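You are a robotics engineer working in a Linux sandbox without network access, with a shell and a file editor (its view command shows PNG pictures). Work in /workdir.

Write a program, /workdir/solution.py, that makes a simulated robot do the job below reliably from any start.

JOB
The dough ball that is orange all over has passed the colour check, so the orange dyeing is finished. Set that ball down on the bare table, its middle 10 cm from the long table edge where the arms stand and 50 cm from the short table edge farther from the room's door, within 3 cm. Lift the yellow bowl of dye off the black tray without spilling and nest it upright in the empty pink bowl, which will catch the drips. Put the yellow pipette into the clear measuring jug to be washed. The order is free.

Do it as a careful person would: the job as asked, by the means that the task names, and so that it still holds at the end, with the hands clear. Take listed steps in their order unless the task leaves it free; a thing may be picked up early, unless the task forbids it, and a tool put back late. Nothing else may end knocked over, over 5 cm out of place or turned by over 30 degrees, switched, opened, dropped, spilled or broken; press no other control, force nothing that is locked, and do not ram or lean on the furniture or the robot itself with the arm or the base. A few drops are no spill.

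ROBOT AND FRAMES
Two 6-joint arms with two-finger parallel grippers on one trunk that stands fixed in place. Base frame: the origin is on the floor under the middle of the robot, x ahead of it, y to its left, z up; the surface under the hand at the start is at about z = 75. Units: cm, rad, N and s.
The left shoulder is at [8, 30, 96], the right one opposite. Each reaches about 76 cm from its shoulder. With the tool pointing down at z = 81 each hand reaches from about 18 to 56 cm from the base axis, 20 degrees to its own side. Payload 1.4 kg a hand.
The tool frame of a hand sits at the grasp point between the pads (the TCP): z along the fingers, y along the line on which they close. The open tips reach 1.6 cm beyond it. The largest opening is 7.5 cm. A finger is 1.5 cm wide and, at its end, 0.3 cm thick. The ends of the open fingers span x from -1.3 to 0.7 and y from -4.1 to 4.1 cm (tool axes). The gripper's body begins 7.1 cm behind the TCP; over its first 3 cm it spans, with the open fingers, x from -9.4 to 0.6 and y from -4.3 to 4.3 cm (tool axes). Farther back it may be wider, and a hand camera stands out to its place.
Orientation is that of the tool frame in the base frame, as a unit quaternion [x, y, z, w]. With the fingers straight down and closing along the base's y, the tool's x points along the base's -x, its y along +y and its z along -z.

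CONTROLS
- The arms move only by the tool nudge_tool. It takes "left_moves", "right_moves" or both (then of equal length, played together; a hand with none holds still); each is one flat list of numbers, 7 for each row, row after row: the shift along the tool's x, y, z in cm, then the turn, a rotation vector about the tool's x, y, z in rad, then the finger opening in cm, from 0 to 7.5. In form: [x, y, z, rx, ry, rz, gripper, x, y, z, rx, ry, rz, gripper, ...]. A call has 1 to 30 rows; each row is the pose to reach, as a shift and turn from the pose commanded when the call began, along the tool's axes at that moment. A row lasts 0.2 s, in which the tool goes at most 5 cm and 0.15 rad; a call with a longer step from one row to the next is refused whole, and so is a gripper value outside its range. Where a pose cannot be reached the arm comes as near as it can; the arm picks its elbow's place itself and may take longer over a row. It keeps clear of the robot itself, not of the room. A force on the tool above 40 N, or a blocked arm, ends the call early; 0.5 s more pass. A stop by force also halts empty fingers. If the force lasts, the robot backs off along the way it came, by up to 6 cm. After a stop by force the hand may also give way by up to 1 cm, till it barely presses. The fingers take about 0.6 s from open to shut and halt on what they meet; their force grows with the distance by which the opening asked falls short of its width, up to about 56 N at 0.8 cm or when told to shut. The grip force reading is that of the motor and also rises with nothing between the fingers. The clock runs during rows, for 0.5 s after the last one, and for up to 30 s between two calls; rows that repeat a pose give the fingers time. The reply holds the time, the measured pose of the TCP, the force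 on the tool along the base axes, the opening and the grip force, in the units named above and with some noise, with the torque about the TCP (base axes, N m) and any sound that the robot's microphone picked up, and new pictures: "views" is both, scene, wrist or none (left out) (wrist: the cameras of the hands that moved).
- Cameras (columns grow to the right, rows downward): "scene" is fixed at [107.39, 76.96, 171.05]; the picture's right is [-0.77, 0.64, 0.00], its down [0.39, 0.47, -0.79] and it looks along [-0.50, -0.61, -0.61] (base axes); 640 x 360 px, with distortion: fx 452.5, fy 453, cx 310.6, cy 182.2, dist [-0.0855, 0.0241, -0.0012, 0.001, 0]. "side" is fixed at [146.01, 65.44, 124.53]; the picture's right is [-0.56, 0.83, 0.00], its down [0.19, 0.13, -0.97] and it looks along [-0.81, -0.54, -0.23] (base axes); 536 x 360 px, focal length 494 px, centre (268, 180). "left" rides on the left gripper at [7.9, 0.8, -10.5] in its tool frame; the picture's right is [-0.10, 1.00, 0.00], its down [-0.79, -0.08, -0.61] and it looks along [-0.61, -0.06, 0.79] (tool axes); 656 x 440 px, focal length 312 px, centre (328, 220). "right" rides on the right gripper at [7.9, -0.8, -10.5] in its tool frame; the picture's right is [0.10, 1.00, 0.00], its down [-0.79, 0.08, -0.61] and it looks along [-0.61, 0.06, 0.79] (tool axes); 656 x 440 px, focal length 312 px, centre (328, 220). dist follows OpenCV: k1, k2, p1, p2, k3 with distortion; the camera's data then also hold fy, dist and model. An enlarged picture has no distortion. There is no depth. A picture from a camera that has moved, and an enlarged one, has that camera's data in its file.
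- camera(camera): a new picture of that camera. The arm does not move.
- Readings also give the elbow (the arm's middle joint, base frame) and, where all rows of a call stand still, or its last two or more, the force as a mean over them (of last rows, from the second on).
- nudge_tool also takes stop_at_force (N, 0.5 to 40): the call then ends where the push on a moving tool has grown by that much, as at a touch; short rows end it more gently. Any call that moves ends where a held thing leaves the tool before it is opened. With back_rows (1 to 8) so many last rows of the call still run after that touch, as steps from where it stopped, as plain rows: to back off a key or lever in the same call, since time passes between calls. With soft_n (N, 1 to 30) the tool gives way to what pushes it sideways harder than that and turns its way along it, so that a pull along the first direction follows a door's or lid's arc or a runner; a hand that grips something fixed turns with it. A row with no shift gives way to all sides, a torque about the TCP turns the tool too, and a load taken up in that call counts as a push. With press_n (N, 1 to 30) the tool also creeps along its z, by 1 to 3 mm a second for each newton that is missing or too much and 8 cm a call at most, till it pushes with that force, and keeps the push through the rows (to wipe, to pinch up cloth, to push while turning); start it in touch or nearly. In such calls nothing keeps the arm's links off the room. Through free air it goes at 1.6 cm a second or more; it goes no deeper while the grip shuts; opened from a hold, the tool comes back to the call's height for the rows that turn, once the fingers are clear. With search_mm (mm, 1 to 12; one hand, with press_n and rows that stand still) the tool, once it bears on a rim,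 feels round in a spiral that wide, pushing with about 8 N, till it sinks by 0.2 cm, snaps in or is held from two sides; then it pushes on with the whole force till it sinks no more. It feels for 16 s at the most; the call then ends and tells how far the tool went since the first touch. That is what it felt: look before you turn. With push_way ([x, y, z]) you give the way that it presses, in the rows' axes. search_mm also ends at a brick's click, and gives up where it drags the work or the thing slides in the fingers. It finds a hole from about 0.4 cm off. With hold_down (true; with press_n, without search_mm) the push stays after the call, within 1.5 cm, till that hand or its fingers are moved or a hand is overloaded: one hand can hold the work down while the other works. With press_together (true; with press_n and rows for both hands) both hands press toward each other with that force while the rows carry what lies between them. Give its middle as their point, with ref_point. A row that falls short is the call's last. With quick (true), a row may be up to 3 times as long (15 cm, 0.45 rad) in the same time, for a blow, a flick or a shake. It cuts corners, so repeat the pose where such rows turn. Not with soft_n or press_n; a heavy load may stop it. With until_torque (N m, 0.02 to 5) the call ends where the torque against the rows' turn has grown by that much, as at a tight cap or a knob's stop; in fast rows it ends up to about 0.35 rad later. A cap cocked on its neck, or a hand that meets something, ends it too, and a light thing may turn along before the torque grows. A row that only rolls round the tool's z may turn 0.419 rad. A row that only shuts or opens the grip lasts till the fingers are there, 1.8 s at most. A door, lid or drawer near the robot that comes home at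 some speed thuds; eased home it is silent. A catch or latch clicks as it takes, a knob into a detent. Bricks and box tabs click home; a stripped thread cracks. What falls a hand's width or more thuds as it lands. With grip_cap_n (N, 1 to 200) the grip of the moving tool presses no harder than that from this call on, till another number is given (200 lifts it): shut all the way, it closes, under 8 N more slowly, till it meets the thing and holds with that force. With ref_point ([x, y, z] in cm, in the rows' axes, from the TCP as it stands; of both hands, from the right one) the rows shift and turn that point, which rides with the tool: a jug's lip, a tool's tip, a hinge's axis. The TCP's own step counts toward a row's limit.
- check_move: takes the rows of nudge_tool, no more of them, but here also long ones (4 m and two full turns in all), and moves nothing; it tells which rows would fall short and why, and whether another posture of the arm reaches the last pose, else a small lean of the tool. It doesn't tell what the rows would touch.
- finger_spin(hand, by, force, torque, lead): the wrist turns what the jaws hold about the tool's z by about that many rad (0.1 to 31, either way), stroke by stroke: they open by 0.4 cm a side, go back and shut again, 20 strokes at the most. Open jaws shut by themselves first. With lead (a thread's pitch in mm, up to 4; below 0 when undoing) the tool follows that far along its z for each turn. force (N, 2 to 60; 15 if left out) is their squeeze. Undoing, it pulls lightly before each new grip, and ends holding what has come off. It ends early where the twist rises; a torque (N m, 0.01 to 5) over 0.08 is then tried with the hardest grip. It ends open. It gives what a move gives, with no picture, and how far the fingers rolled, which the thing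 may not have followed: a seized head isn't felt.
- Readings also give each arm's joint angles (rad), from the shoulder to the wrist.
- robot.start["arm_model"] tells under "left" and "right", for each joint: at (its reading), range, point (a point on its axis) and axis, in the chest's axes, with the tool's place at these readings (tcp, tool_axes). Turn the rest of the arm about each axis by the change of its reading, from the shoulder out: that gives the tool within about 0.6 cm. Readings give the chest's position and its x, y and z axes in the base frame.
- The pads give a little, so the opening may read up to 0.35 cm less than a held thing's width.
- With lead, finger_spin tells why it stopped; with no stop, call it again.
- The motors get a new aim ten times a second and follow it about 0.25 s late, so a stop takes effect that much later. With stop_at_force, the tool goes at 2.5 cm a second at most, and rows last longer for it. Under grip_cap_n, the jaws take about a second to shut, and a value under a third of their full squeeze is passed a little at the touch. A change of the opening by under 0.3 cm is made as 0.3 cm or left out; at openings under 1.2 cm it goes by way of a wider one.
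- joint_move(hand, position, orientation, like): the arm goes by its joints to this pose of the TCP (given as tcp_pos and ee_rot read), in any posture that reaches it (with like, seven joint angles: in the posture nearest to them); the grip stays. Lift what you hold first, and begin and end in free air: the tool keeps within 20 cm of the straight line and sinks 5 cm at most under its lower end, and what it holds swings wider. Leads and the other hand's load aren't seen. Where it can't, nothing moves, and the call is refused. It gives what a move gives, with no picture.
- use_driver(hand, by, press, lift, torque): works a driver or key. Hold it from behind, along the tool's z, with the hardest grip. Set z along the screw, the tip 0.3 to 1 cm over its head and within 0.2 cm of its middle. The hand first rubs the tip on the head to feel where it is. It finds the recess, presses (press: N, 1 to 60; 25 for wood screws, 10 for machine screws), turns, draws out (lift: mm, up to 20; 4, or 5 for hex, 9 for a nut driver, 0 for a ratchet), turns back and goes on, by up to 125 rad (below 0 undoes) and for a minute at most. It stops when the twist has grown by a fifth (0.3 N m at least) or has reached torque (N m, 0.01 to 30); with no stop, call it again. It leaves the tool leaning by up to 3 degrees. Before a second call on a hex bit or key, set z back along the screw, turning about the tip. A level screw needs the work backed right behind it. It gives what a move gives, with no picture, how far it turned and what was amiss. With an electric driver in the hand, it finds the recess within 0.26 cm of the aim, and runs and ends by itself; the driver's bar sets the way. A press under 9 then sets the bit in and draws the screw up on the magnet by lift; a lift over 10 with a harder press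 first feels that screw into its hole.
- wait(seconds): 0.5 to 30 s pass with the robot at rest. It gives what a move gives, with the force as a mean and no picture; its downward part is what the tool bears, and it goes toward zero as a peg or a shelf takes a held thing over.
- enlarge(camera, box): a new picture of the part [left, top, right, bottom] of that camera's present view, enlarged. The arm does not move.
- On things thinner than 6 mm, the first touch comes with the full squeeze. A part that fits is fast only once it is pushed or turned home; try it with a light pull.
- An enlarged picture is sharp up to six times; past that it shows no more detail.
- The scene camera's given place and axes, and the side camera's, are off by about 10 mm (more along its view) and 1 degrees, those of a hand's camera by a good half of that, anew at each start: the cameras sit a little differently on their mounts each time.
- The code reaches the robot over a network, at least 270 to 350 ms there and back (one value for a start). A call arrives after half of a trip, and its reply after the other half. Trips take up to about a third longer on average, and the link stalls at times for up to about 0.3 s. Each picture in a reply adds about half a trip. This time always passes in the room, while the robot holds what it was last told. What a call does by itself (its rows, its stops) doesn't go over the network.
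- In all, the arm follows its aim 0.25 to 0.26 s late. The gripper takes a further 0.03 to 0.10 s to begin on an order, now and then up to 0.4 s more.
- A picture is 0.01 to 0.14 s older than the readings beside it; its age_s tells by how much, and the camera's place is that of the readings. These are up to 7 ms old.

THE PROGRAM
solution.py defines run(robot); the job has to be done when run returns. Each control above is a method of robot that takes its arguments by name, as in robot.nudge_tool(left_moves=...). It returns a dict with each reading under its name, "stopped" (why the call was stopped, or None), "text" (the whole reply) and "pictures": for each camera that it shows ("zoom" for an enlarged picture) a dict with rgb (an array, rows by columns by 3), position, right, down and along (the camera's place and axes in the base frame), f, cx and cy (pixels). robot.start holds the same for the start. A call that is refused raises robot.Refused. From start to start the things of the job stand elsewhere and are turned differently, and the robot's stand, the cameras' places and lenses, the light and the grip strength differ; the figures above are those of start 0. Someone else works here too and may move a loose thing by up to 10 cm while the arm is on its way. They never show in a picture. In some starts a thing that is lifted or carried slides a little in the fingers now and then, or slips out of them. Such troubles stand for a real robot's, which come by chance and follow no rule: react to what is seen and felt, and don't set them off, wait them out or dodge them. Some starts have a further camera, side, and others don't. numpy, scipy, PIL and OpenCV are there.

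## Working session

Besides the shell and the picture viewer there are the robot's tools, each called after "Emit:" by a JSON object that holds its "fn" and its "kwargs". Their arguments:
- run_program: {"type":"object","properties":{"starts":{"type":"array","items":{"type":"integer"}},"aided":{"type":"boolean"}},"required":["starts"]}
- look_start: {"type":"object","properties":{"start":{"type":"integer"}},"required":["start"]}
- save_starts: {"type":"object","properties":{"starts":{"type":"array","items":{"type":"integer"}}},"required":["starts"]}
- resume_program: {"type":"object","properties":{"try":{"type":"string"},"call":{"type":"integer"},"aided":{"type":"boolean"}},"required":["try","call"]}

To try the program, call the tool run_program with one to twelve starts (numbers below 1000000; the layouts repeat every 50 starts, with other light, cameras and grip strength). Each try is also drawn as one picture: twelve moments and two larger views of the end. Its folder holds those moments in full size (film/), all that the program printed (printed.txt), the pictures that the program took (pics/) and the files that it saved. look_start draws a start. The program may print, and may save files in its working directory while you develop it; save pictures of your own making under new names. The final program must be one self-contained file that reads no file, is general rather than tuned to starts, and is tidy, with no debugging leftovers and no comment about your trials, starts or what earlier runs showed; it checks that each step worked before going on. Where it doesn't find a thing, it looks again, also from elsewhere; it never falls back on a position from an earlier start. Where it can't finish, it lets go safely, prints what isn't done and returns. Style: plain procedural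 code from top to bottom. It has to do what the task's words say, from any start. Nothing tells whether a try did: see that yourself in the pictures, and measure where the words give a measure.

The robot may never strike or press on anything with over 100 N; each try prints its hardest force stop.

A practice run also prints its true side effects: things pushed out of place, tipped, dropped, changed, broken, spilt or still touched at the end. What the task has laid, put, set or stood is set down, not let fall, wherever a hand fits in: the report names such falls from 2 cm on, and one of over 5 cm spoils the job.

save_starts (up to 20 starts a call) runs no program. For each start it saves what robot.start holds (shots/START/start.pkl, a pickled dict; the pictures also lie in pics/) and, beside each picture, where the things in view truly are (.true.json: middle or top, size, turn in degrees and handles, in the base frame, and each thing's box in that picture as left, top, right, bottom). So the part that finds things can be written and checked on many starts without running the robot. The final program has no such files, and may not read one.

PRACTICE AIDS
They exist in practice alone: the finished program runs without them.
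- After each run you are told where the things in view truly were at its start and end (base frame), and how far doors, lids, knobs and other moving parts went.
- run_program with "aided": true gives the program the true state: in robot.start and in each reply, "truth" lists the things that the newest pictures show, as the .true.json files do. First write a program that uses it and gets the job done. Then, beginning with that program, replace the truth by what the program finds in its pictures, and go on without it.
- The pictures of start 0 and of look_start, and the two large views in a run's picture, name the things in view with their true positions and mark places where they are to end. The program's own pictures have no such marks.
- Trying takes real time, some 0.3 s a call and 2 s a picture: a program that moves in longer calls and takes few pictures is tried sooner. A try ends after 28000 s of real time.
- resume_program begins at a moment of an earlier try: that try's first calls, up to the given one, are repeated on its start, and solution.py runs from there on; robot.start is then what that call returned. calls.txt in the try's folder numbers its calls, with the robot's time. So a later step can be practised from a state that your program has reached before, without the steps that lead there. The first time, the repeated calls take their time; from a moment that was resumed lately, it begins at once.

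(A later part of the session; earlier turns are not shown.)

View /workdir/out/m.png

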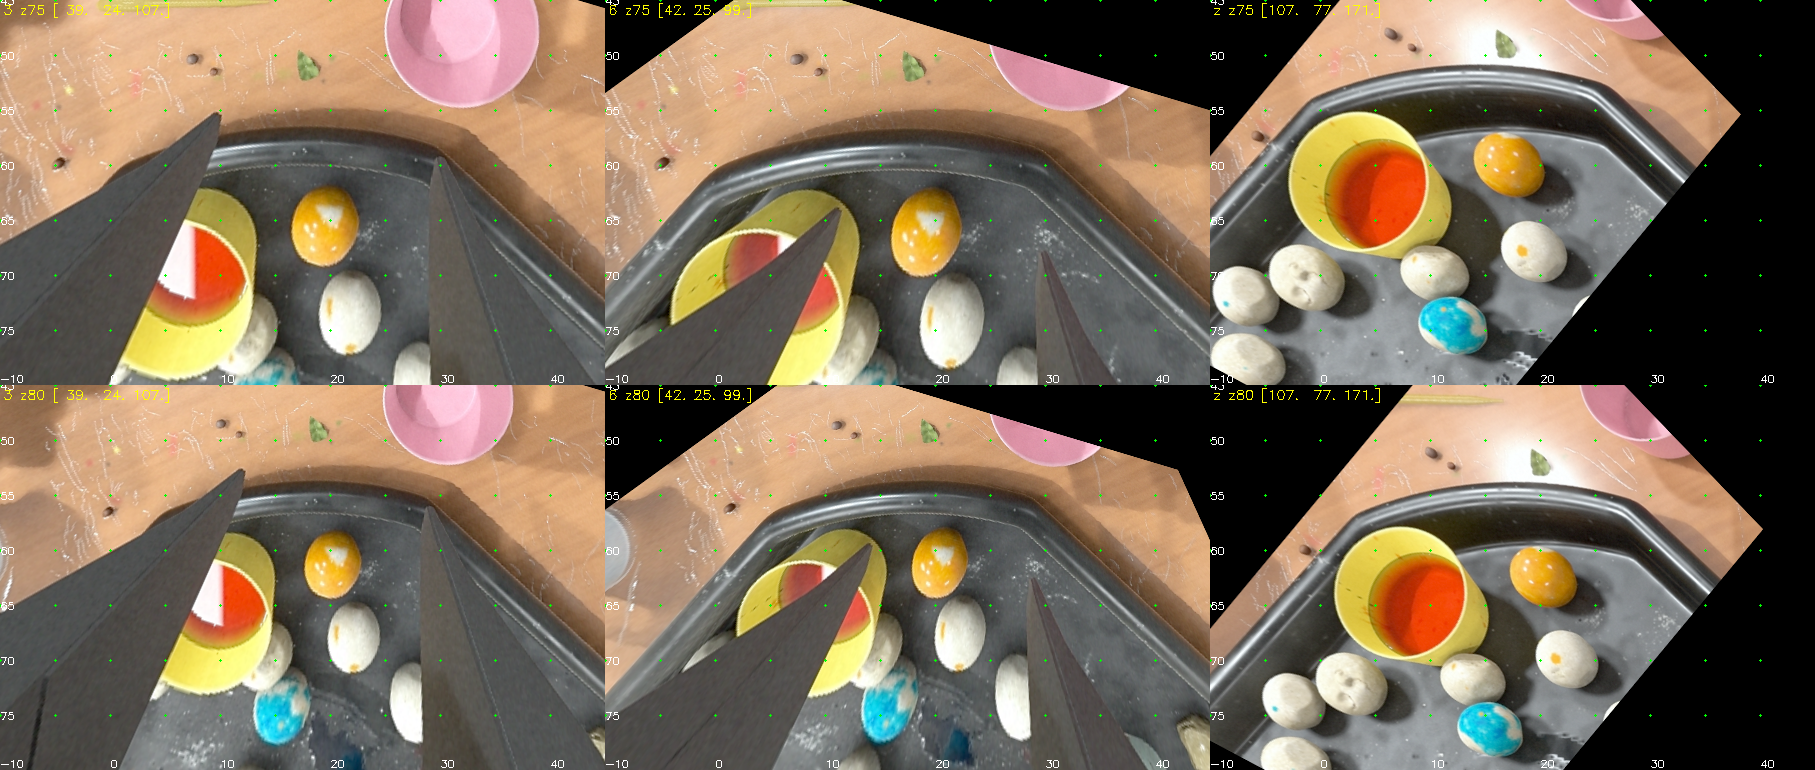

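```bash
cd /workdir; cat > src/10_kin.py <<'E'
# ---------------------------------------------------------------- the arms

SIDE = {"left": 1.0, "right": -1.0}
UPPER_ARM, FOREARM, WRIST_LINK = 26.4, 25.22, 7.38
HAND_LENGTH, HAND_OFFSET = 16.66, 4.33
SHOULDER_Z = 96.0
LONGEST_STRETCH = 51.3


def unit(v):
    v = np.asarray(v, float)
    return v / np.linalg.norm(v, axis=-1, keepdims=True)


def dot(a, b):
    return np.sum(a * b, axis=-1)


def level(angle):
    """The horizontal unit vector at this bearing (degrees)."""
    a = np.radians(angle)
    return np.stack([np.cos(a), np.sin(a), np.zeros_like(a)], axis=-1)


def bearing(v):
    return np.degrees(np.arctan2(v[..., 1], v[..., 0]))


def turn(axis, angle):
    """Rotation matrices about one axis by these angles (degrees)."""
    angle = np.radians(np.asarray(angle, float))
    vectors = angle.reshape(-1, 1) * np.asarray(axis, float)
    return Rotation.from_rotvec(vectors).as_matrix().reshape(angle.shape + (3, 3))


def tool_frame(heading, tilt, roll=0.0):
    """Fingers down, tilted toward the heading, and rolled about themselves."""
    return turn(UP, heading) @ turn([0, -1, 0], tilt) @ np.diag([-1.0, 1.0, -1.0]) @ turn(UP, roll)


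def angle_between(frame_a, frame_b):
    return np.degrees(Rotation.from_matrix(frame_a.T @ frame_b).magnitude())


def arm_base(hand):
    return np.array([6.0, 30.0 * SIDE[hand], 0.0])


def heading_to(hand, point):
    return float(bearing(point - arm_base(hand)))


def combinations(*choices):
    return [g.ravel().astype(float) for g in np.meshgrid(*choices, indexing="ij")]


def posture(hand, tcp, frame):
    """Swing, stretch, rise, link pitch, wrist yaw and roll that give these tool poses."""
    fingers = frame[..., 2]
    wrist = tcp - HAND_LENGTH * fingers - HAND_OFFSET * frame[..., 0] - arm_base(hand)
    swing = bearing(wrist)
    ahead, aside = level(swing), level(swing + 90)
    link = np.arctan2(dot(fingers, ahead), -fingers[..., 2])
    out = dot(wrist, ahead) - 2.0 - WRIST_LINK * np.sin(link)
    high = wrist[..., 2] - SHOULDER_Z + WRIST_LINK * np.cos(link)
    back = -np.cos(link)[..., None] * ahead - np.sin(link)[..., None] * UP
    roll = np.arctan2(dot(np.cross(back, frame[..., 0]), fingers), dot(back, frame[..., 0]))
    yaw = np.arcsin(np.clip(dot(fingers, aside), -1, 1))
    return np.stack([swing, np.hypot(out, high), np.degrees(np.arctan2(high, out)),
                     np.degrees(link), np.degrees(yaw), np.degrees(roll)], axis=-1)


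def pose_of(hand, q):
    """The inverse of posture, for one posture."""
    swing, stretch, rise, link, yaw, roll = q
    frame = tool_frame(swing, link) @ turn([-1, 0, 0], yaw) @ turn(UP, roll)
    out = 2.0 + stretch * np.cos(np.radians(rise)) + WRIST_LINK * np.sin(np.radians(link))
    high = SHOULDER_Z + stretch * np.sin(np.radians(rise)) - WRIST_LINK * np.cos(np.radians(link))
    wrist = arm_base(hand) + out * level(swing) + high * UP
    return wrist + HAND_LENGTH * frame[:, 2] + HAND_OFFSET * frame[:, 0], frame


def reach_margin(hand, tcp, frame):
    """How far these poses are from the arm's limits; about cm, below zero is out of reach."""
    swing, stretch, rise, link, yaw, roll = np.moveaxis(posture(hand, tcp, frame), -1, 0)
    s = np.clip(stretch, 5.0, UPPER_ARM + FOREARM - 0.01)
    forearm = rise - np.degrees(np.arccos((s * s + FOREARM ** 2 - UPPER_ARM ** 2) / (2 * s * FOREARM)))
    pitch = forearm + 90.0 - link - 14.1
    return np.min([LONGEST_STRETCH - stretch, stretch - 20.0, (87.0 - np.abs(pitch)) / 3,
                   (80.0 - np.abs(yaw)) / 3, (117.0 - np.abs(roll)) / 3, (75.0 - np.abs(swing)) / 3], axis=0)


def hand_outline(hand, opening):
    """Points on the fingers, the gripper's body and the camera, in tool axes."""
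    points = []
    for z, thick, back in [(1.6, 0.3, -1.0), (0.6, 0.4, -1.3), (-0.4, 0.55, -1.6), (-1.4, 0.8, -2.1),
                           (-2.4, 1.15, -2.7), (-3.4, 1.5, -3.5), (-4.4, 1.85, -4.6), (-5.4, 2.15, -6.2)]:
        for side in (-1, 1):
            points += [(0.7, side * opening / 2, z), (0.7, side * (opening / 2 + thick), z),
                       (back, side * (opening / 2 + 0.6 * thick), z)]
    half = max(4.6, opening / 2 + 2.5)
    for z in (-6.5, -10.0):
        points += [(x, y, z) for x in np.linspace(-9.4, 0.6, 6) for y in (-half, half)]
        points += [(x, y, z) for x in (-9.4, 0.6) for y in np.linspace(-half, half, 7)[1:-1]]
    for z in (-13.0, -17.0):
        points += [(-HAND_OFFSET + 3.2 * np.cos(a), 3.2 * np.sin(a), z) for a in np.arange(6) * np.pi / 3]
    y = 0.9 * SIDE[hand]
    points += [(x, y, -11.7) for x in (1.0, 3.0, 5.0, 7.0)]
    points += [(9.1 + dx, y + dy, -12.1 + dz) for dy in (-1.2, 1.2)
               for dx, dz in [(1.7, 0.2), (-1.7, -0.2), (-0.2, 1.7), (0.2, -1.7)]]
    return np.array(points)


def hand_points(hand, tcp, frame, opening):
    """The hand's outline and the wrist motor in the base frame, for many poses."""
    points = tcp[:, None] + np.einsum("nij,mj->nmi", frame, hand_outline(hand, opening))
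    q = posture(hand, tcp, frame)
    wrist = tcp - HAND_LENGTH * frame[..., 2] - HAND_OFFSET * frame[..., 0]
    motor = np.array([(x, y, z) for x in (-6.5, -10.0) for y, z in [(0, 3.4), (2.9, 1.7), (-2.9, 1.7)]])
    return np.concatenate([points, wrist[:, None] + np.einsum("nij,mj->nmi", tool_frame(q[:, 0], q[:, 3]), motor)], axis=1)


def room(hand, tcp, frame, opening, obstacles):
    """The least distance from the hand to the obstacles, and from all but its fingers to the table."""
    points = hand_points(hand, tcp, frame, opening)
    distance = obstacles.query(points, distance_upper_bound=4.0)[0].min(axis=1)
    return np.minimum(np.minimum(distance, 4.0), points[:, 48:, 2].min(axis=1) - TABLE_Z - 0.5)


def ease_of(hand, poses, opening, obstacles):
    """For many candidates, each a series of poses: the worst of reach margin and room."""
    reach = np.min([reach_margin(hand, tcp, frame) for tcp, frame in poses], axis=0)
    ease = np.minimum(1.5 * reach, 4.0)
    for tcp, frame in poses:
        alive = ease > 0
        if alive.any():
            ease[alive] = np.minimum(ease[alive], room(hand, tcp[alive], frame[alive], opening, obstacles))
    return ease
E
cat > /tmp/a.py <<'E'
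import sys; sys.path.insert(0,'tools')
from lib import *
from scipy.spatial.transform import Rotation
from scipy.spatial import cKDTree
UP=np.array([0,0,1.]); TABLE_Z=75
exec(open('src/10_kin.py').read())
L=pickle.load(open('runs/004_start0/log.pkl','rb'))
for r in L[1::3]:
    h=r['hand']; P=np.array(r[h+'_tcp_pos']); R=Rot.from_quat(r[h+'_ee_rot']).as_matrix()
    q=posture(h,P,R); P2,R2=pose_of(h,q)
    print(np.round(q,1),np.round(np.degrees(r[h+'_joint angles']),1),np.round(reach_margin(h,P,R),2),np.round(np.abs(P2-P).max()+np.abs(R2-R).max(),5))
def ring(c,r,z,step=0.6):
    a=np.arange(0,360,np.degrees(step/r)); return np.array([c[0],c[1],z])+r*level(a)
def bowl(c,z0): return np.vstack([ring(c,4.2+1.65*h/5.5,z0+h) for h in np.linspace(1,5.5,6)])
def jug(c): return np.vstack([ring(c,5.3+0.7*h/14.5,75+h) for h in np.linspace(1,14.5,18)]+[np.array([[c[0]-7.1,c[1]+y,89.5] for y in (-.7,0,.7)]),np.array([[c[0]+x,c[1],z] for x in (7,8,9,10) for z in np.arange(79,89.5,1)])])
def sphere(c): return np.vstack([ring(c,2.55*np.cos(e),c[2]+2.3*np.sin(e)) for e in np.linspace(-.3,1.4,6)])
def tray(o):
    V=np.array([(72,-12),(58,3),(55.5,10),(54.7,17),(55,23),(56.3,29.5),(70,45)],float)+o[:2]; out=[]
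    for a,b in zip(V,V[1:]):
        n=unit([b[1]-a[1],a[0]-b[0]])
        for t in np.arange(0,1,0.6/np.linalg.norm(b-a)):
            for d,z in((0,76),(0,77.2),(0,78.3),(.7,79),(1.5,79.2),(2.3,78.8),(3,77.7),(3.7,76.5)): out.append([*(a+t*(b-a)+d*n),z])
    return np.array(out)
def balls(o): return np.vstack([sphere(np.array(c)+o) for c in ((70.5,22,77.4),(72.5,13.2,77.4),(73,2.1,77.6),(77.2,14.9,77.5))])
import time
for o in ([5,-5,0],[5,5,0],[0,0,0],[-5,5,0]):
  o=np.array(o,float)
  for pk in ((45.4,25.4),(46,33)):
    t0=time.time()
    B=np.array([63,20,77.7])+o; Y=np.array([66,9,0])+o; PK=np.array([*pk,0])+o; J=np.array([64,-20,0])+o
    ob=cKDTree(np.vstack([bowl(Y,75.3),bowl(PK,75),jug(J),tray(o),balls(o)]))
    hd,ti,ro=combinations(heading_to('left',B)+np.arange(-60,61,10),np.arange(10,51,5),np.arange(-105,106,15))
    F=tool_frame(hd,ti,ro); P=B-F@np.array([-0.3,0,0.3])
    e=ease_of('left',[(P,F),(P-3*F[...,2],F),(P+5*UP,F)],7.0,ob)
    low=hand_points('left',P,F,7.0)[:,:48,2].min(1)-75.3
    sc=np.minimum(e,2)+np.minimum(low,0.8)*2-0.01*ti
    i=sc.argmax(); print('ball',o[:2],pk,'hd',round(hd[i]-heading_to('left',B)),ti[i],ro[i],'ease',round(e[i],2),'low',round(low[i],2),round(time.time()-t0,2))
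  # bowl
  ob=cKDTree(np.vstack([bowl(PK,75),jug(J),tray(o),balls(o)]))
  an,ex,le,sd=combinations(heading_to('left',Y)+np.arange(-90,91,10),[0,3,6,9,12],np.arange(-40,41,10),[-90,90])
  F=tool_frame(an,16.7+ex,sd)@turn([0,1,0],le); P=Y+80.8*UP-5.8*level(an)+0.2*tool_frame(an,16.7)[...,2]
  e=ease_of('left',[(P,F),(P+6.5*UP,F)],2.6,ob)
  for x in (0,3,6,9,12):
    for s in(-90,90):
      sc=np.where((ex==x)&(sd==s),np.minimum(e,1.3)-0.01*np.abs(le),-9); i=sc.argmax()
      if e[i]>0.5: print('   bowl extra',x,'side',s,'an',round(an[i]-heading_to('left',Y)),'lean',le[i],'ease',round(e[i],2))
E
python3 /tmp/a.py
```

```text
[-0.3 43.5 32.6 -0.9  0.5  0.2] [ 0.3 25.7  0.  78.9 76.2 90.4 -0.1] 3.69 0.0
[-17.5  50.8  28.8   8.3   0.2   1.1] [17.5 51.4  0.  33.9 86.4 90.1 -1.1] 0.47 0.0
[-25.1  43.3  20.9  20.7   2.2  73.8] [ 25.1  36.9   0.   79.8  42.6  92.2 -73.7] 8.05 0.0
[-23.8  38.9  20.9   5.8   1.1  49.9] [ 23.9  29.2   0.   95.9  49.   91.1 -49.8] 12.39 0.0
[23.6 48.5 32.4  4.1  0.   1.8] [23.6 38.2  0.  53.6 84.2 90.   1.8] 1.12 0.0
[ 40.9  44.4  16.4  19.1  -3.  -51.3] [ 40.9  43.9   0.   74.9  42.1  93.  -51.2] 6.92 0.0
[ 6.7 49.  37.6 21.   0.  -0.5] [ 6.7 34.8  0.  49.8 74.4 90.  -0.4] 2.28 0.0
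[-3.8 42.1 34.3  0.2 -0.1 -0.7] [-3.9 21.5  0.  84.2 74.1 90.  -0.8] 4.44 0.0
ball [ 5. -5.] (45.4, 25.4) hd 30 45.0 0.0 ease 1.22 low 0.77 0.17
ball [ 5. -5.] (46, 33) hd 10 45.0 0.0 ease 1.89 low 0.77 0.14
   bowl extra 0 side 90 an -30 lean 40.0 ease 0.83
   bowl extra 3 side 90 an -30 lean 40.0 ease 1.14
   bowl extra 6 side -90 an -40 lean -40.0 ease 1.22
   bowl extra 6 side 90 an -30 lean 30.0 ease 1.58
   bowl extra 9 side -90 an -50 lean -40.0 ease 1.56
   bowl extra 9 side 90 an -30 lean 30.0 ease 1.6
   bowl extra 12 side -90 an -50 lean -40.0 ease 2.53
   bowl extra 12 side 90 an -30 lean 20.0 ease 1.41
ball [5. 5.] (45.4, 25.4) hd 20 40.0 0.0 ease 1.3 low 0.76 0.2
ball [5. 5.] (46, 33) hd 0 45.0 0.0 ease 1.92 low 0.77 0.18
   bowl extra 0 side -90 an -60 lean -40.0 ease 1.96
   bowl extra 0 side 90 an -30 lean 30.0 ease 1.32
   bowl extra 3 side -90 an -60 lean -40.0 ease 2.71
   bowl extra 3 side 90 an -20 lean 20.0 ease 1.52
   bowl extra 6 side -90 an -40 lean -30.0 ease 1.9
   bowl extra 6 side 90 an -20 lean 10.0 ease 1.9
   bowl extra 9 side -90 an -20 lean -20.0 ease 2.0
   bowl extra 9 side 90 an -20 lean 0.0 ease 1.99
   bowl extra 12 side -90 an -10 lean -10.0 ease 1.66
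   bowl extra 12 side 90 an -20 lean 0.0 ease 1.95
ball [0. 0.] (45.4, 25.4) hd -20 30.0 0.0 ease 1.89 low 0.77 0.32
ball [0. 0.] (46, 33) hd -10 30.0 0.0 ease 1.98 low 0.77 0.29
   bowl extra 0 side -90 an -20 lean -20.0 ease 1.58
   bowl extra 0 side 90 an -20 lean 0.0 ease 1.61
   bowl extra 3 side -90 an 0 lean 0.0 ease 1.24
   bowl extra 3 side 90 an -20 lean 0.0 ease 2.2
   bowl extra 6 side -90 an -10 lean 0.0 ease 1.76
   bowl extra 6 side 90 an -20 lean 0.0 ease 2.25
   bowl extra 9 side -90 an -20 lean 0.0 ease 1.39
   bowl extra 9 side 90 an -20 lean 0.0 ease 2.27
   bowl extra 12 side -90 an -20 lean 0.0 ease 2.48
   bowl extra 12 side 90 an -20 lean 0.0 ease 2.22
ball [-5.  5.] (45.4, 25.4) hd -20 25.0 0.0 ease 2.0 low 0.8 0.47
ball [-5.  5.] (46, 33) hd -20 25.0 0.0 ease 2.0 low 0.8 0.44
   bowl extra 0 side -90 an -30 lean 0.0 ease 2.59
   bowl extra 0 side 90 an -20 lean 0.0 ease 1.97
   bowl extra 3 side -90 an -30 lean 0.0 ease 2.85
   bowl extra 3 side 90 an -20 lean 0.0 ease 2.02
   bowl extra 6 side -90 an -40 lean 0.0 ease 1.93
   bowl extra 6 side 90 an -20 lean 0.0 ease 2.08
   bowl extra 9 side -90 an -40 lean 0.0 ease 3.12
   bowl extra 9 side 90 an -20 lean 0.0 ease 2.11
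   bowl extra 12 side -90 an -40 lean 0.0 ease 3.64
   bowl extra 12 side 90 an -20 lean 0.0 ease 2.06
```

```bash
cd /workdir; cat > src/aided.py <<'E'
import types, pickle, numpy as np
from scipy.spatial.transform import Rotation
from scipy.spatial import cKDTree
UP=np.array([0,0,1.]); TABLE_Z=75
#KIN
def ring(c,r,z,step=0.6):
    a=np.arange(0,360,np.degrees(step/r)); return np.array([c[0],c[1],z])+r*level(a)
def bowl(c,z0): return np.vstack([ring(c,4.2+1.65*h/5.5,z0+h) for h in np.linspace(1,5.5,6)])
def jug(c): return np.vstack([ring(c,5.3+0.7*h/14.5,75+h) for h in np.linspace(1,14.5,18)]+[np.array([[c[0]-7.1,c[1]+y,89.5] for y in (-.7,0,.7)]),np.array([[c[0]+x,c[1],z] for x in (7,8,9,10) for z in np.arange(79,89.5,1)])])
def sphere(c): return np.vstack([ring(c,2.55*np.cos(e),c[2]+2.3*np.sin(e)) for e in np.linspace(-.3,1.4,6)])
def tray(o):
    V=np.array([(72,-12),(58,3),(55.5,10),(54.7,17),(55,23),(56.3,29.5),(70,45)],float)+o[:2]; out=[]
    for a,b in zip(V,V[1:]):
        n=unit([b[1]-a[1],a[0]-b[0]])
        for t in np.arange(0,1,0.6/np.linalg.norm(b-a)):
            for d,z in((0,76),(0,77.2),(0,78.3),(.7,79),(1.5,79.2),(2.3,78.8),(3,77.7),(3.7,76.5)): out.append([*(a+t*(b-a)+d*n),z])
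    return np.array(out)
def balls(o): return np.vstack([sphere(np.array(c)+o) for c in ((70.5,22,77.4),(72.5,13.2,77.4),(73,2.1,77.6),(77.2,14.9,77.5))])
def log(w,*a):
    w.log.write(' '.join(str(np.round(x,2)) if isinstance(x,(np.ndarray,float)) else str(x) for x in a)+'\n'); w.log.flush()
def learn(w):
    for t in w.now.get('truth',[]):
        n=t['name']; c=np.array(t['centre'],float)
        if n=='plastic bowl': n='yellow' if t['size'][0]>11.75 else 'pink'
        if n in w.t and np.linalg.norm(w.t[n]['c']-c)>0.25: log(w,'   MOVED',n,w.t[n]['c'],c,t.get('yaw'),t.get('tilt'))
        w.t[n]=dict(t,c=c)
def pose(w,h): return np.array(w.now[h+'_tcp_pos']),Rotation.from_quat(w.now[h+'_ee_rot']).as_matrix()
def play(w,h,poses,opening=None,views='none',**opt):
    if opening is not None: w.opening[h]=opening
    for k in range(0,len(poses),30):
        P0,R0=w.command[h]; rows=[]
        for P,R in poses[k:k+30]: rows+=[*(R0.T@(P-P0)),*Rotation.from_matrix(R0.T@R).as_rotvec(),w.opening[h]]
        v=views if k+30>=len(poses) else 'none'
        w.now=w.robot.nudge_tool(**{h+'_moves':[float(v) for v in rows]},views=v,**opt)
        w.command[h]=(P,R); Pm,Rm=pose(w,h); r=w.now
        extra=[l for l in r['text'].split('\n') if not l.startswith(('time','left_','right_','chest','left joints','right joints'))]
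        log(w,r['time'],h[0],len(rows)//7,'at',Pm,'lag',Pm-P,np.round(np.degrees(Rotation.from_matrix(Rm@R.T).as_rotvec()),1),'D',round(posture(h,P,R)[1],1),'F',r[h+'_force'],'gap',r[h+'_finger_gap'],r[h+'_grasp_force'],r['stopped'] or '',extra or '', list(r['pictures']) or '')
        learn(w)
        if r['pictures']: w.keep.append(dict(r,hand=h))
        if r['stopped'] or 'out of reach' in r['text']:
            w.command[h]=(Pm,Rm); return False
    return True
def ramp(n):
    t=np.arange(1,n+1)/n; return t*t*(3-2*t)
def line(start,end,speed):
    (P0,R0),(P1,R1)=start,end; rv=Rotation.from_matrix(R0.T@R1).as_rotvec()
    n=int(np.ceil(max(2,1.5*np.linalg.norm(P1-P0)/(0.2*speed),1.5*np.linalg.norm(rv)/min(0.13,0.008*speed))))
    return [(P0+s*(P1-P0),R0@Rotation.from_rotvec(s*rv).as_matrix()) for s in ramp(n)]
def aim(w,h,P,R):
    (Pc,Rc),(Pm,Rm)=w.command[h],pose(w,h)
    return P+Pc-Pm,Rc@Rm.T@R
def move(w,h,P,R,speed=8,opening=None,lag=True,**opt):
    return play(w,h,line(w.command[h],aim(w,h,P,R) if lag else (P,R),speed),opening,**opt)
def settle(w,h,P,R,speed=5,**opt):
    for i in range(3):
        move(w,h,P,R,speed,**opt); Pm,Rm=pose(w,h)
        log(w,'      miss',Pm-P,angle_between(Rm,R))
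        if np.linalg.norm(Pm-P)<0.2: break
def swing(w,h,P,R,opening=None,**opt):
    q0,q1=posture(h,*w.command[h]),posture(h,P,R)
    for n in range(4,120):
        poses=[pose_of(h,q0+s*(q1-q0)) for s in ramp(n)]; a=[w.command[h]]+poses
        if all(np.linalg.norm(u[0]-v[0])<4.5 and angle_between(u[1],v[1])<8 for u,v in zip(a,a[1:])): break
    return play(w,h,poses,opening,**opt)
def grip(w,h,opening,rows=4,**opt): return play(w,h,[w.command[h]]*rows,opening,**opt)
def obstacles(w,skip=()):
    o=w.o; S=[tray(o),balls(o),jug(w.t['measuring jug']['c']-[1.5,0,0])]
    for n in ('yellow','pink'):
        if n not in skip: S.append(bowl(w.t[n]['c'],w.t[n]['c'][2]-2.72))
    if 'ball' not in skip: S.append(sphere(w.t['all-orange dough ball']['c']))
    return cKDTree(np.vstack(S))
def park(w,h):
    swing(w,h,arm_base(h)+27*level(20*SIDE[h])+98*UP,tool_frame(20*SIDE[h],10))
def pipette(w,ends):
    h='right'; t=w.t['yellow pipette']; c=t['c']; b=level(float(t['yaw'])); J=w.t['measuring jug']['c']*[1,1,0]-[1.5,0,0]
    ob=obstacles(w); best=None
    for end,hold in ends:
        d=b if end=='bulb' else -b
        be,ga=combinations(np.arange(0,36,5),[-10,-5,0,5,10])
        F=turn(d,ga)@tool_frame(bearing(-d),-be); G=c+d*(7.4-hold)
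        P=G-F@np.array([-0.4,0,1.2]); P[:,2]+=75.0-hand_points(h,P,F,0.8)[:,:6,2].min(1)
        e=ease_of(h,[(P,F),(P+6*UP,F)],2.8,ob)
        sc=np.minimum(e,1.5)+0.03*be-0.04*np.abs(ga); i=np.where(e>0.7,sc,-9).argmax()
        log(w,'pip',end,hold,'beta',be[i],ga[i],'ease',e[i])
        if e[i]>0.7 and best is None: best=(P[i],F[i],F[i].T@(c+7.4*d-P[i]),F[i].T@d)
    if best is None: return
    P,F,E,D=best
    hd,ti,off,lift=combinations(heading_to(h,J)+np.arange(-30,31,10),np.arange(25,71,5),np.arange(-3,3.1,1),[0,0.5,1,1.5,2])
    G=tool_frame(hd,ti); low=J+off[:,None]*level(hd)+(75.7+lift[:,None])*UP; Q=low-G@E
    e=ease_of(h,[(Q,G)],2.2,ob); top=low-14.8*G@D
    wall=np.minimum(5.9-np.linalg.norm((top-J)[:,:2],axis=1),5.2-np.abs(off))-0.5
    sc=np.minimum(np.minimum(e,wall),1.3)-0.25*lift-0.05*np.maximum(wall-1,0); i=sc.argmax()
    log(w,'jug',hd[i],ti[i],off[i],lift[i],'ease',e[i],wall[i],'lean',np.degrees(np.arccos(-(G[i]@D)[2])))
    Q,G0=Q[i],G[i]
    for x in range(0,40,5):
        G1=tool_frame(hd[i],ti[i]+x); Q1=J+91.5*UP-G1@E
        if reach_margin(h,Q1,G1)>0.8: break
    swing(w,h,P+9*UP,F,2.8,views='both'); settle(w,h,P+2*UP,F,views='none'); 
    move(w,h,P-1.0*UP,F,2,stop_at_force=6,views='wrist'); log(w,'  want',P)
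    grip(w,h,0,6,grip_cap_n=w.cap,views='wrist')
    move(w,h,P+8*UP,F,views='both')
    S=J-19*level(hd[i])+102*UP
    swing(w,h,S,tool_frame(hd[i],30),views='wrist'); swing(w,h,Q1,G1,views='both'); settle(w,h,Q1,G1)
    move(w,h,Q+2*UP,G0); settle(w,h,Q,G0,3); grip(w,h,0,1,views='both'); w.robot.camera(camera='side')
    grip(w,h,2.2,5,views='both')
    move(w,h,Q-7*G0[:,2]+3*UP,G0,views='both'); park(w,h)
def ball(w,h,dest):
    B=w.t['all-orange dough ball']['c']; ob=obstacles(w,['ball']); hold=np.array([-0.3,0,0.3]); best=(-9,)
    for ti in range(10,51,5):
        out=[]
        for X in (B,dest):
            hd=heading_to(h,X)+np.arange(-60.,61,10); F=tool_frame(hd,ti); P=X-F@hold
            e=ease_of(h,[(P,F),(P-3*F[...,2],F),(P+6*UP,F)],7.3,ob); sc=np.minimum(e,2)-0.003*np.abs(np.arange(-60.,61,10)); i=sc.argmax(); out.append((sc[i],P[i],F[i]))
        s=min(out[0][0],out[1][0])-0.01*ti
        if s>best[0]: best=(s,ti,out)
    (_,P,F),(_,Q,G)=best[2]; log(w,'ball plan',best[0],best[1],P,Q)
    swing(w,h,P-5*F[:,2]+6*UP,F,7.3,views='both'); settle(w,h,P-4*F[:,2]+0.5*UP,F); grip(w,h,7.3,1,views='wrist')
    P=w.t['all-orange dough ball']['c']-F@hold
    settle(w,h,P,F); grip(w,h,0,8,grip_cap_n=4.5,views='wrist')
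    move(w,h,P+6.5*UP,F,views='wrist'); move(w,h,Q+6.5*UP,G,12,views='both'); settle(w,h,Q+1.5*UP,G); settle(w,h,Q,G,3)
    grip(w,h,0,1,views='wrist'); grip(w,h,7.3,4,views='wrist'); move(w,h,Q-4*G[:,2]+5*UP,G,views='both'); park(w,h)
def nest(w):
    h='left'; Y=w.t['yellow']['c']*[1,1,0]; K=w.t['pink']['c']*[1,1,0]
    an,ex,le,sd=combinations(heading_to(h,Y)+np.arange(-90,91,10),[0,3,6,9,12],np.arange(-40,41,10),[-90,90])
    F=tool_frame(an,16.7+ex,sd)@turn([0,1,0],le); P=Y+80.8*UP-5.8*level(an)+0.2*tool_frame(an,16.7)[...,2]
    e=ease_of(h,[(P,F),(P+6.5*UP,F)],2.6,obstacles(w,['yellow']))
    i=(np.minimum(e,1.4)-0.04*ex-0.01*np.abs(le)).argmax(); log(w,'bowl',an[i],ex[i],le[i],sd[i],e[i]); P,F=P[i],F[i]
    rot=np.arange(-60.,61,10); T=turn(UP,rot); G=T@F; Q=K+T@(P-Y)+0.9*UP
    e=ease_of(h,[(Q,G),(Q+6*UP,G),((P+Q)/2+6*UP,turn(UP,rot/2)@F)],2.6,obstacles(w,['yellow','pink'])); i=(np.minimum(e,3)-0.01*np.abs(rot)).argmax(); Q,G=Q[i],G[i]; log(w,'  put',rot[i],e[i])
    swing(w,h,P+7*UP,F,2.6,views='both'); settle(w,h,P-3*F[:,2],F); grip(w,h,2.6,1,views='wrist'); settle(w,h,P,F,3); grip(w,h,2.6,1,views='wrist')
    grip(w,h,0,8,grip_cap_n=200,views='both'); move(w,h,P+1.5*UP,F,2,views='both'); move(w,h,P+7*UP,F,3,views='both'); w.robot.camera(camera='side')
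    move(w,h,Q+6*UP,G,8,views='both'); settle(w,h,Q+3*UP,G,3); grip(w,h,0,1,views='wrist');settle(w,h,Q,G,2); grip(w,h,0,1,views='both'); w.robot.camera(camera='side')
    grip(w,h,1.6,4,views='wrist'); move(w,h,Q-5*G[:,2],G,4,views='both'); move(w,h,Q-5*G[:,2]+5*UP,G); park(w,h)
def run(robot):
    w=types.SimpleNamespace(robot=robot,now=robot.start,log=open('log.txt','w'),t={},opening={'left':7.5,'right':7.5},keep=[dict(robot.start,hand='left')],cap=10)
    w.command={h:pose(w,h) for h in SIDE}; learn(w); w.o=(w.t['craft table']['c']-[102,20,0])*[1,1,0]
    for h in SIDE: move(w,h,pose(w,h)[0]+6*UP,tool_frame(0,0),views='wrist'); park(w,h)
    pipette(w,[('bulb',11.0),('tip',12.6)])
    ball(w,'left',np.array([46+w.o[0],0,77.4])); ball(w,'right',np.array([50,-22,77.4])+w.o)
    nest(w); grip(w,'left',7.5,1,views='both')
    pickle.dump(w.keep,open('log.pkl','wb'))
E
cat > tools/build_aided.sh <<'E'
cd /workdir; python3 - <<'P'
s=open('src/aided.py').read().replace('#KIN',open('src/10_kin.py').read()); open('solution.py','w').write(s)
P
E
sh tools/build_aided.sh; python3 -c "import solution"
```

```text
(no output)
```

Emit:
{"fn": "run_program", "kwargs": {"starts": [0], "aided": true}}

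```text
start 0: the program ran to its end; ended at 161 s after 70 calls; force stops 0; side effects: none; picture: runs/005_start0/film.png
truly, at the start (base frame, cm): all-orange dough ball middle [63.0, 20.0, 77.7], turned 90.0 degrees; craft table middle [102.0, 20.0, 37.5], turned 90.0 degrees; plastic bowl middle [66.0, 9.0, 78.0], turned 90.0 degrees; plastic bowl middle [46.2, 30.7, 77.7], turned 88.0 degrees; yellow pipette middle [45.0, 7.3, 75.5], turned -90.0 degrees; measuring jug middle [65.5, -20.0, 82.2], turned 0.0 degrees; scrap of dried leaf middle [50.8, 18.2, 75.2], turned 90.0 degrees; dark dried chickpea middle [51.3, 9.8, 75.3], turned 90.0 degrees; dark dried chickpea middle [50.1, 7.9, 75.4], turned 90.0 degrees; steel mixing bowl middle [57.0, -54.0, 80.2], turned 90.0 degrees; yellow pipette bulb middle [45.4, 1.9, 75.7], slid to -0.0 (shut 0.0, open 0.6); orange-dotted dough ball middle [70.5, 22.0, 77.4], turned 90.0 degrees; dark dried chickpea middle [59.4, -4.1, 75.4], turned 90.0 degrees; lid middle [47.5, 67.0, 86.1], turned 98.0 degrees; orange-flecked dough ball middle [72.5, 13.2, 77.4], turned 90.0 degrees; dye bottle middle [47.5, 67.0, 80.8], turned 98.0 degrees
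truly, at the end (base frame, cm): all-orange dough ball middle [50.2, -22.4, 77.5], turned 37.0 degrees; craft table middle [102.0, 20.0, 37.5], turned 90.0 degrees; plastic bowl middle [45.3, 30.3, 79.3], turned 107.0 degrees; plastic bowl middle [45.3, 30.3, 77.7], turned 87.0 degrees; yellow pipette middle [46.1, 8.7, 75.5], turned -106.0 degrees; measuring jug middle [65.5, -20.0, 82.2], turned 0.0 degrees; steel mixing bowl middle [57.0, -54.0, 80.2], turned 90.0 degrees; lid middle [47.5, 67.0, 86.1], turned 98.0 degrees; scrap of dried leaf middle [50.8, 18.2, 75.2], turned 90.0 degrees; dye bottle middle [47.5, 67.0, 80.8], turned 98.0 degrees; lid middle [48.7, 73.8, 86.1], turned 80.0 degrees; dark dried chickpea middle [51.3, 9.8, 75.3], turned 90.0 degrees; dark dried chickpea middle [50.1, 7.9, 75.4], turned 90.0 degrees; dye bottle middle [48.7, 73.8, 80.8], turned 80.0 degrees
truly, parts that move: yellow pipette bulb slides from 0 (shut) to 6 (open) mm: -0 at the start, -0 to 3.2 on the way, -0 at the end; kitchen scale tare button slides from 0 (shut) to 2 (open) mm: -0 at the start, -0 to -0 on the way, -0 at the end
```

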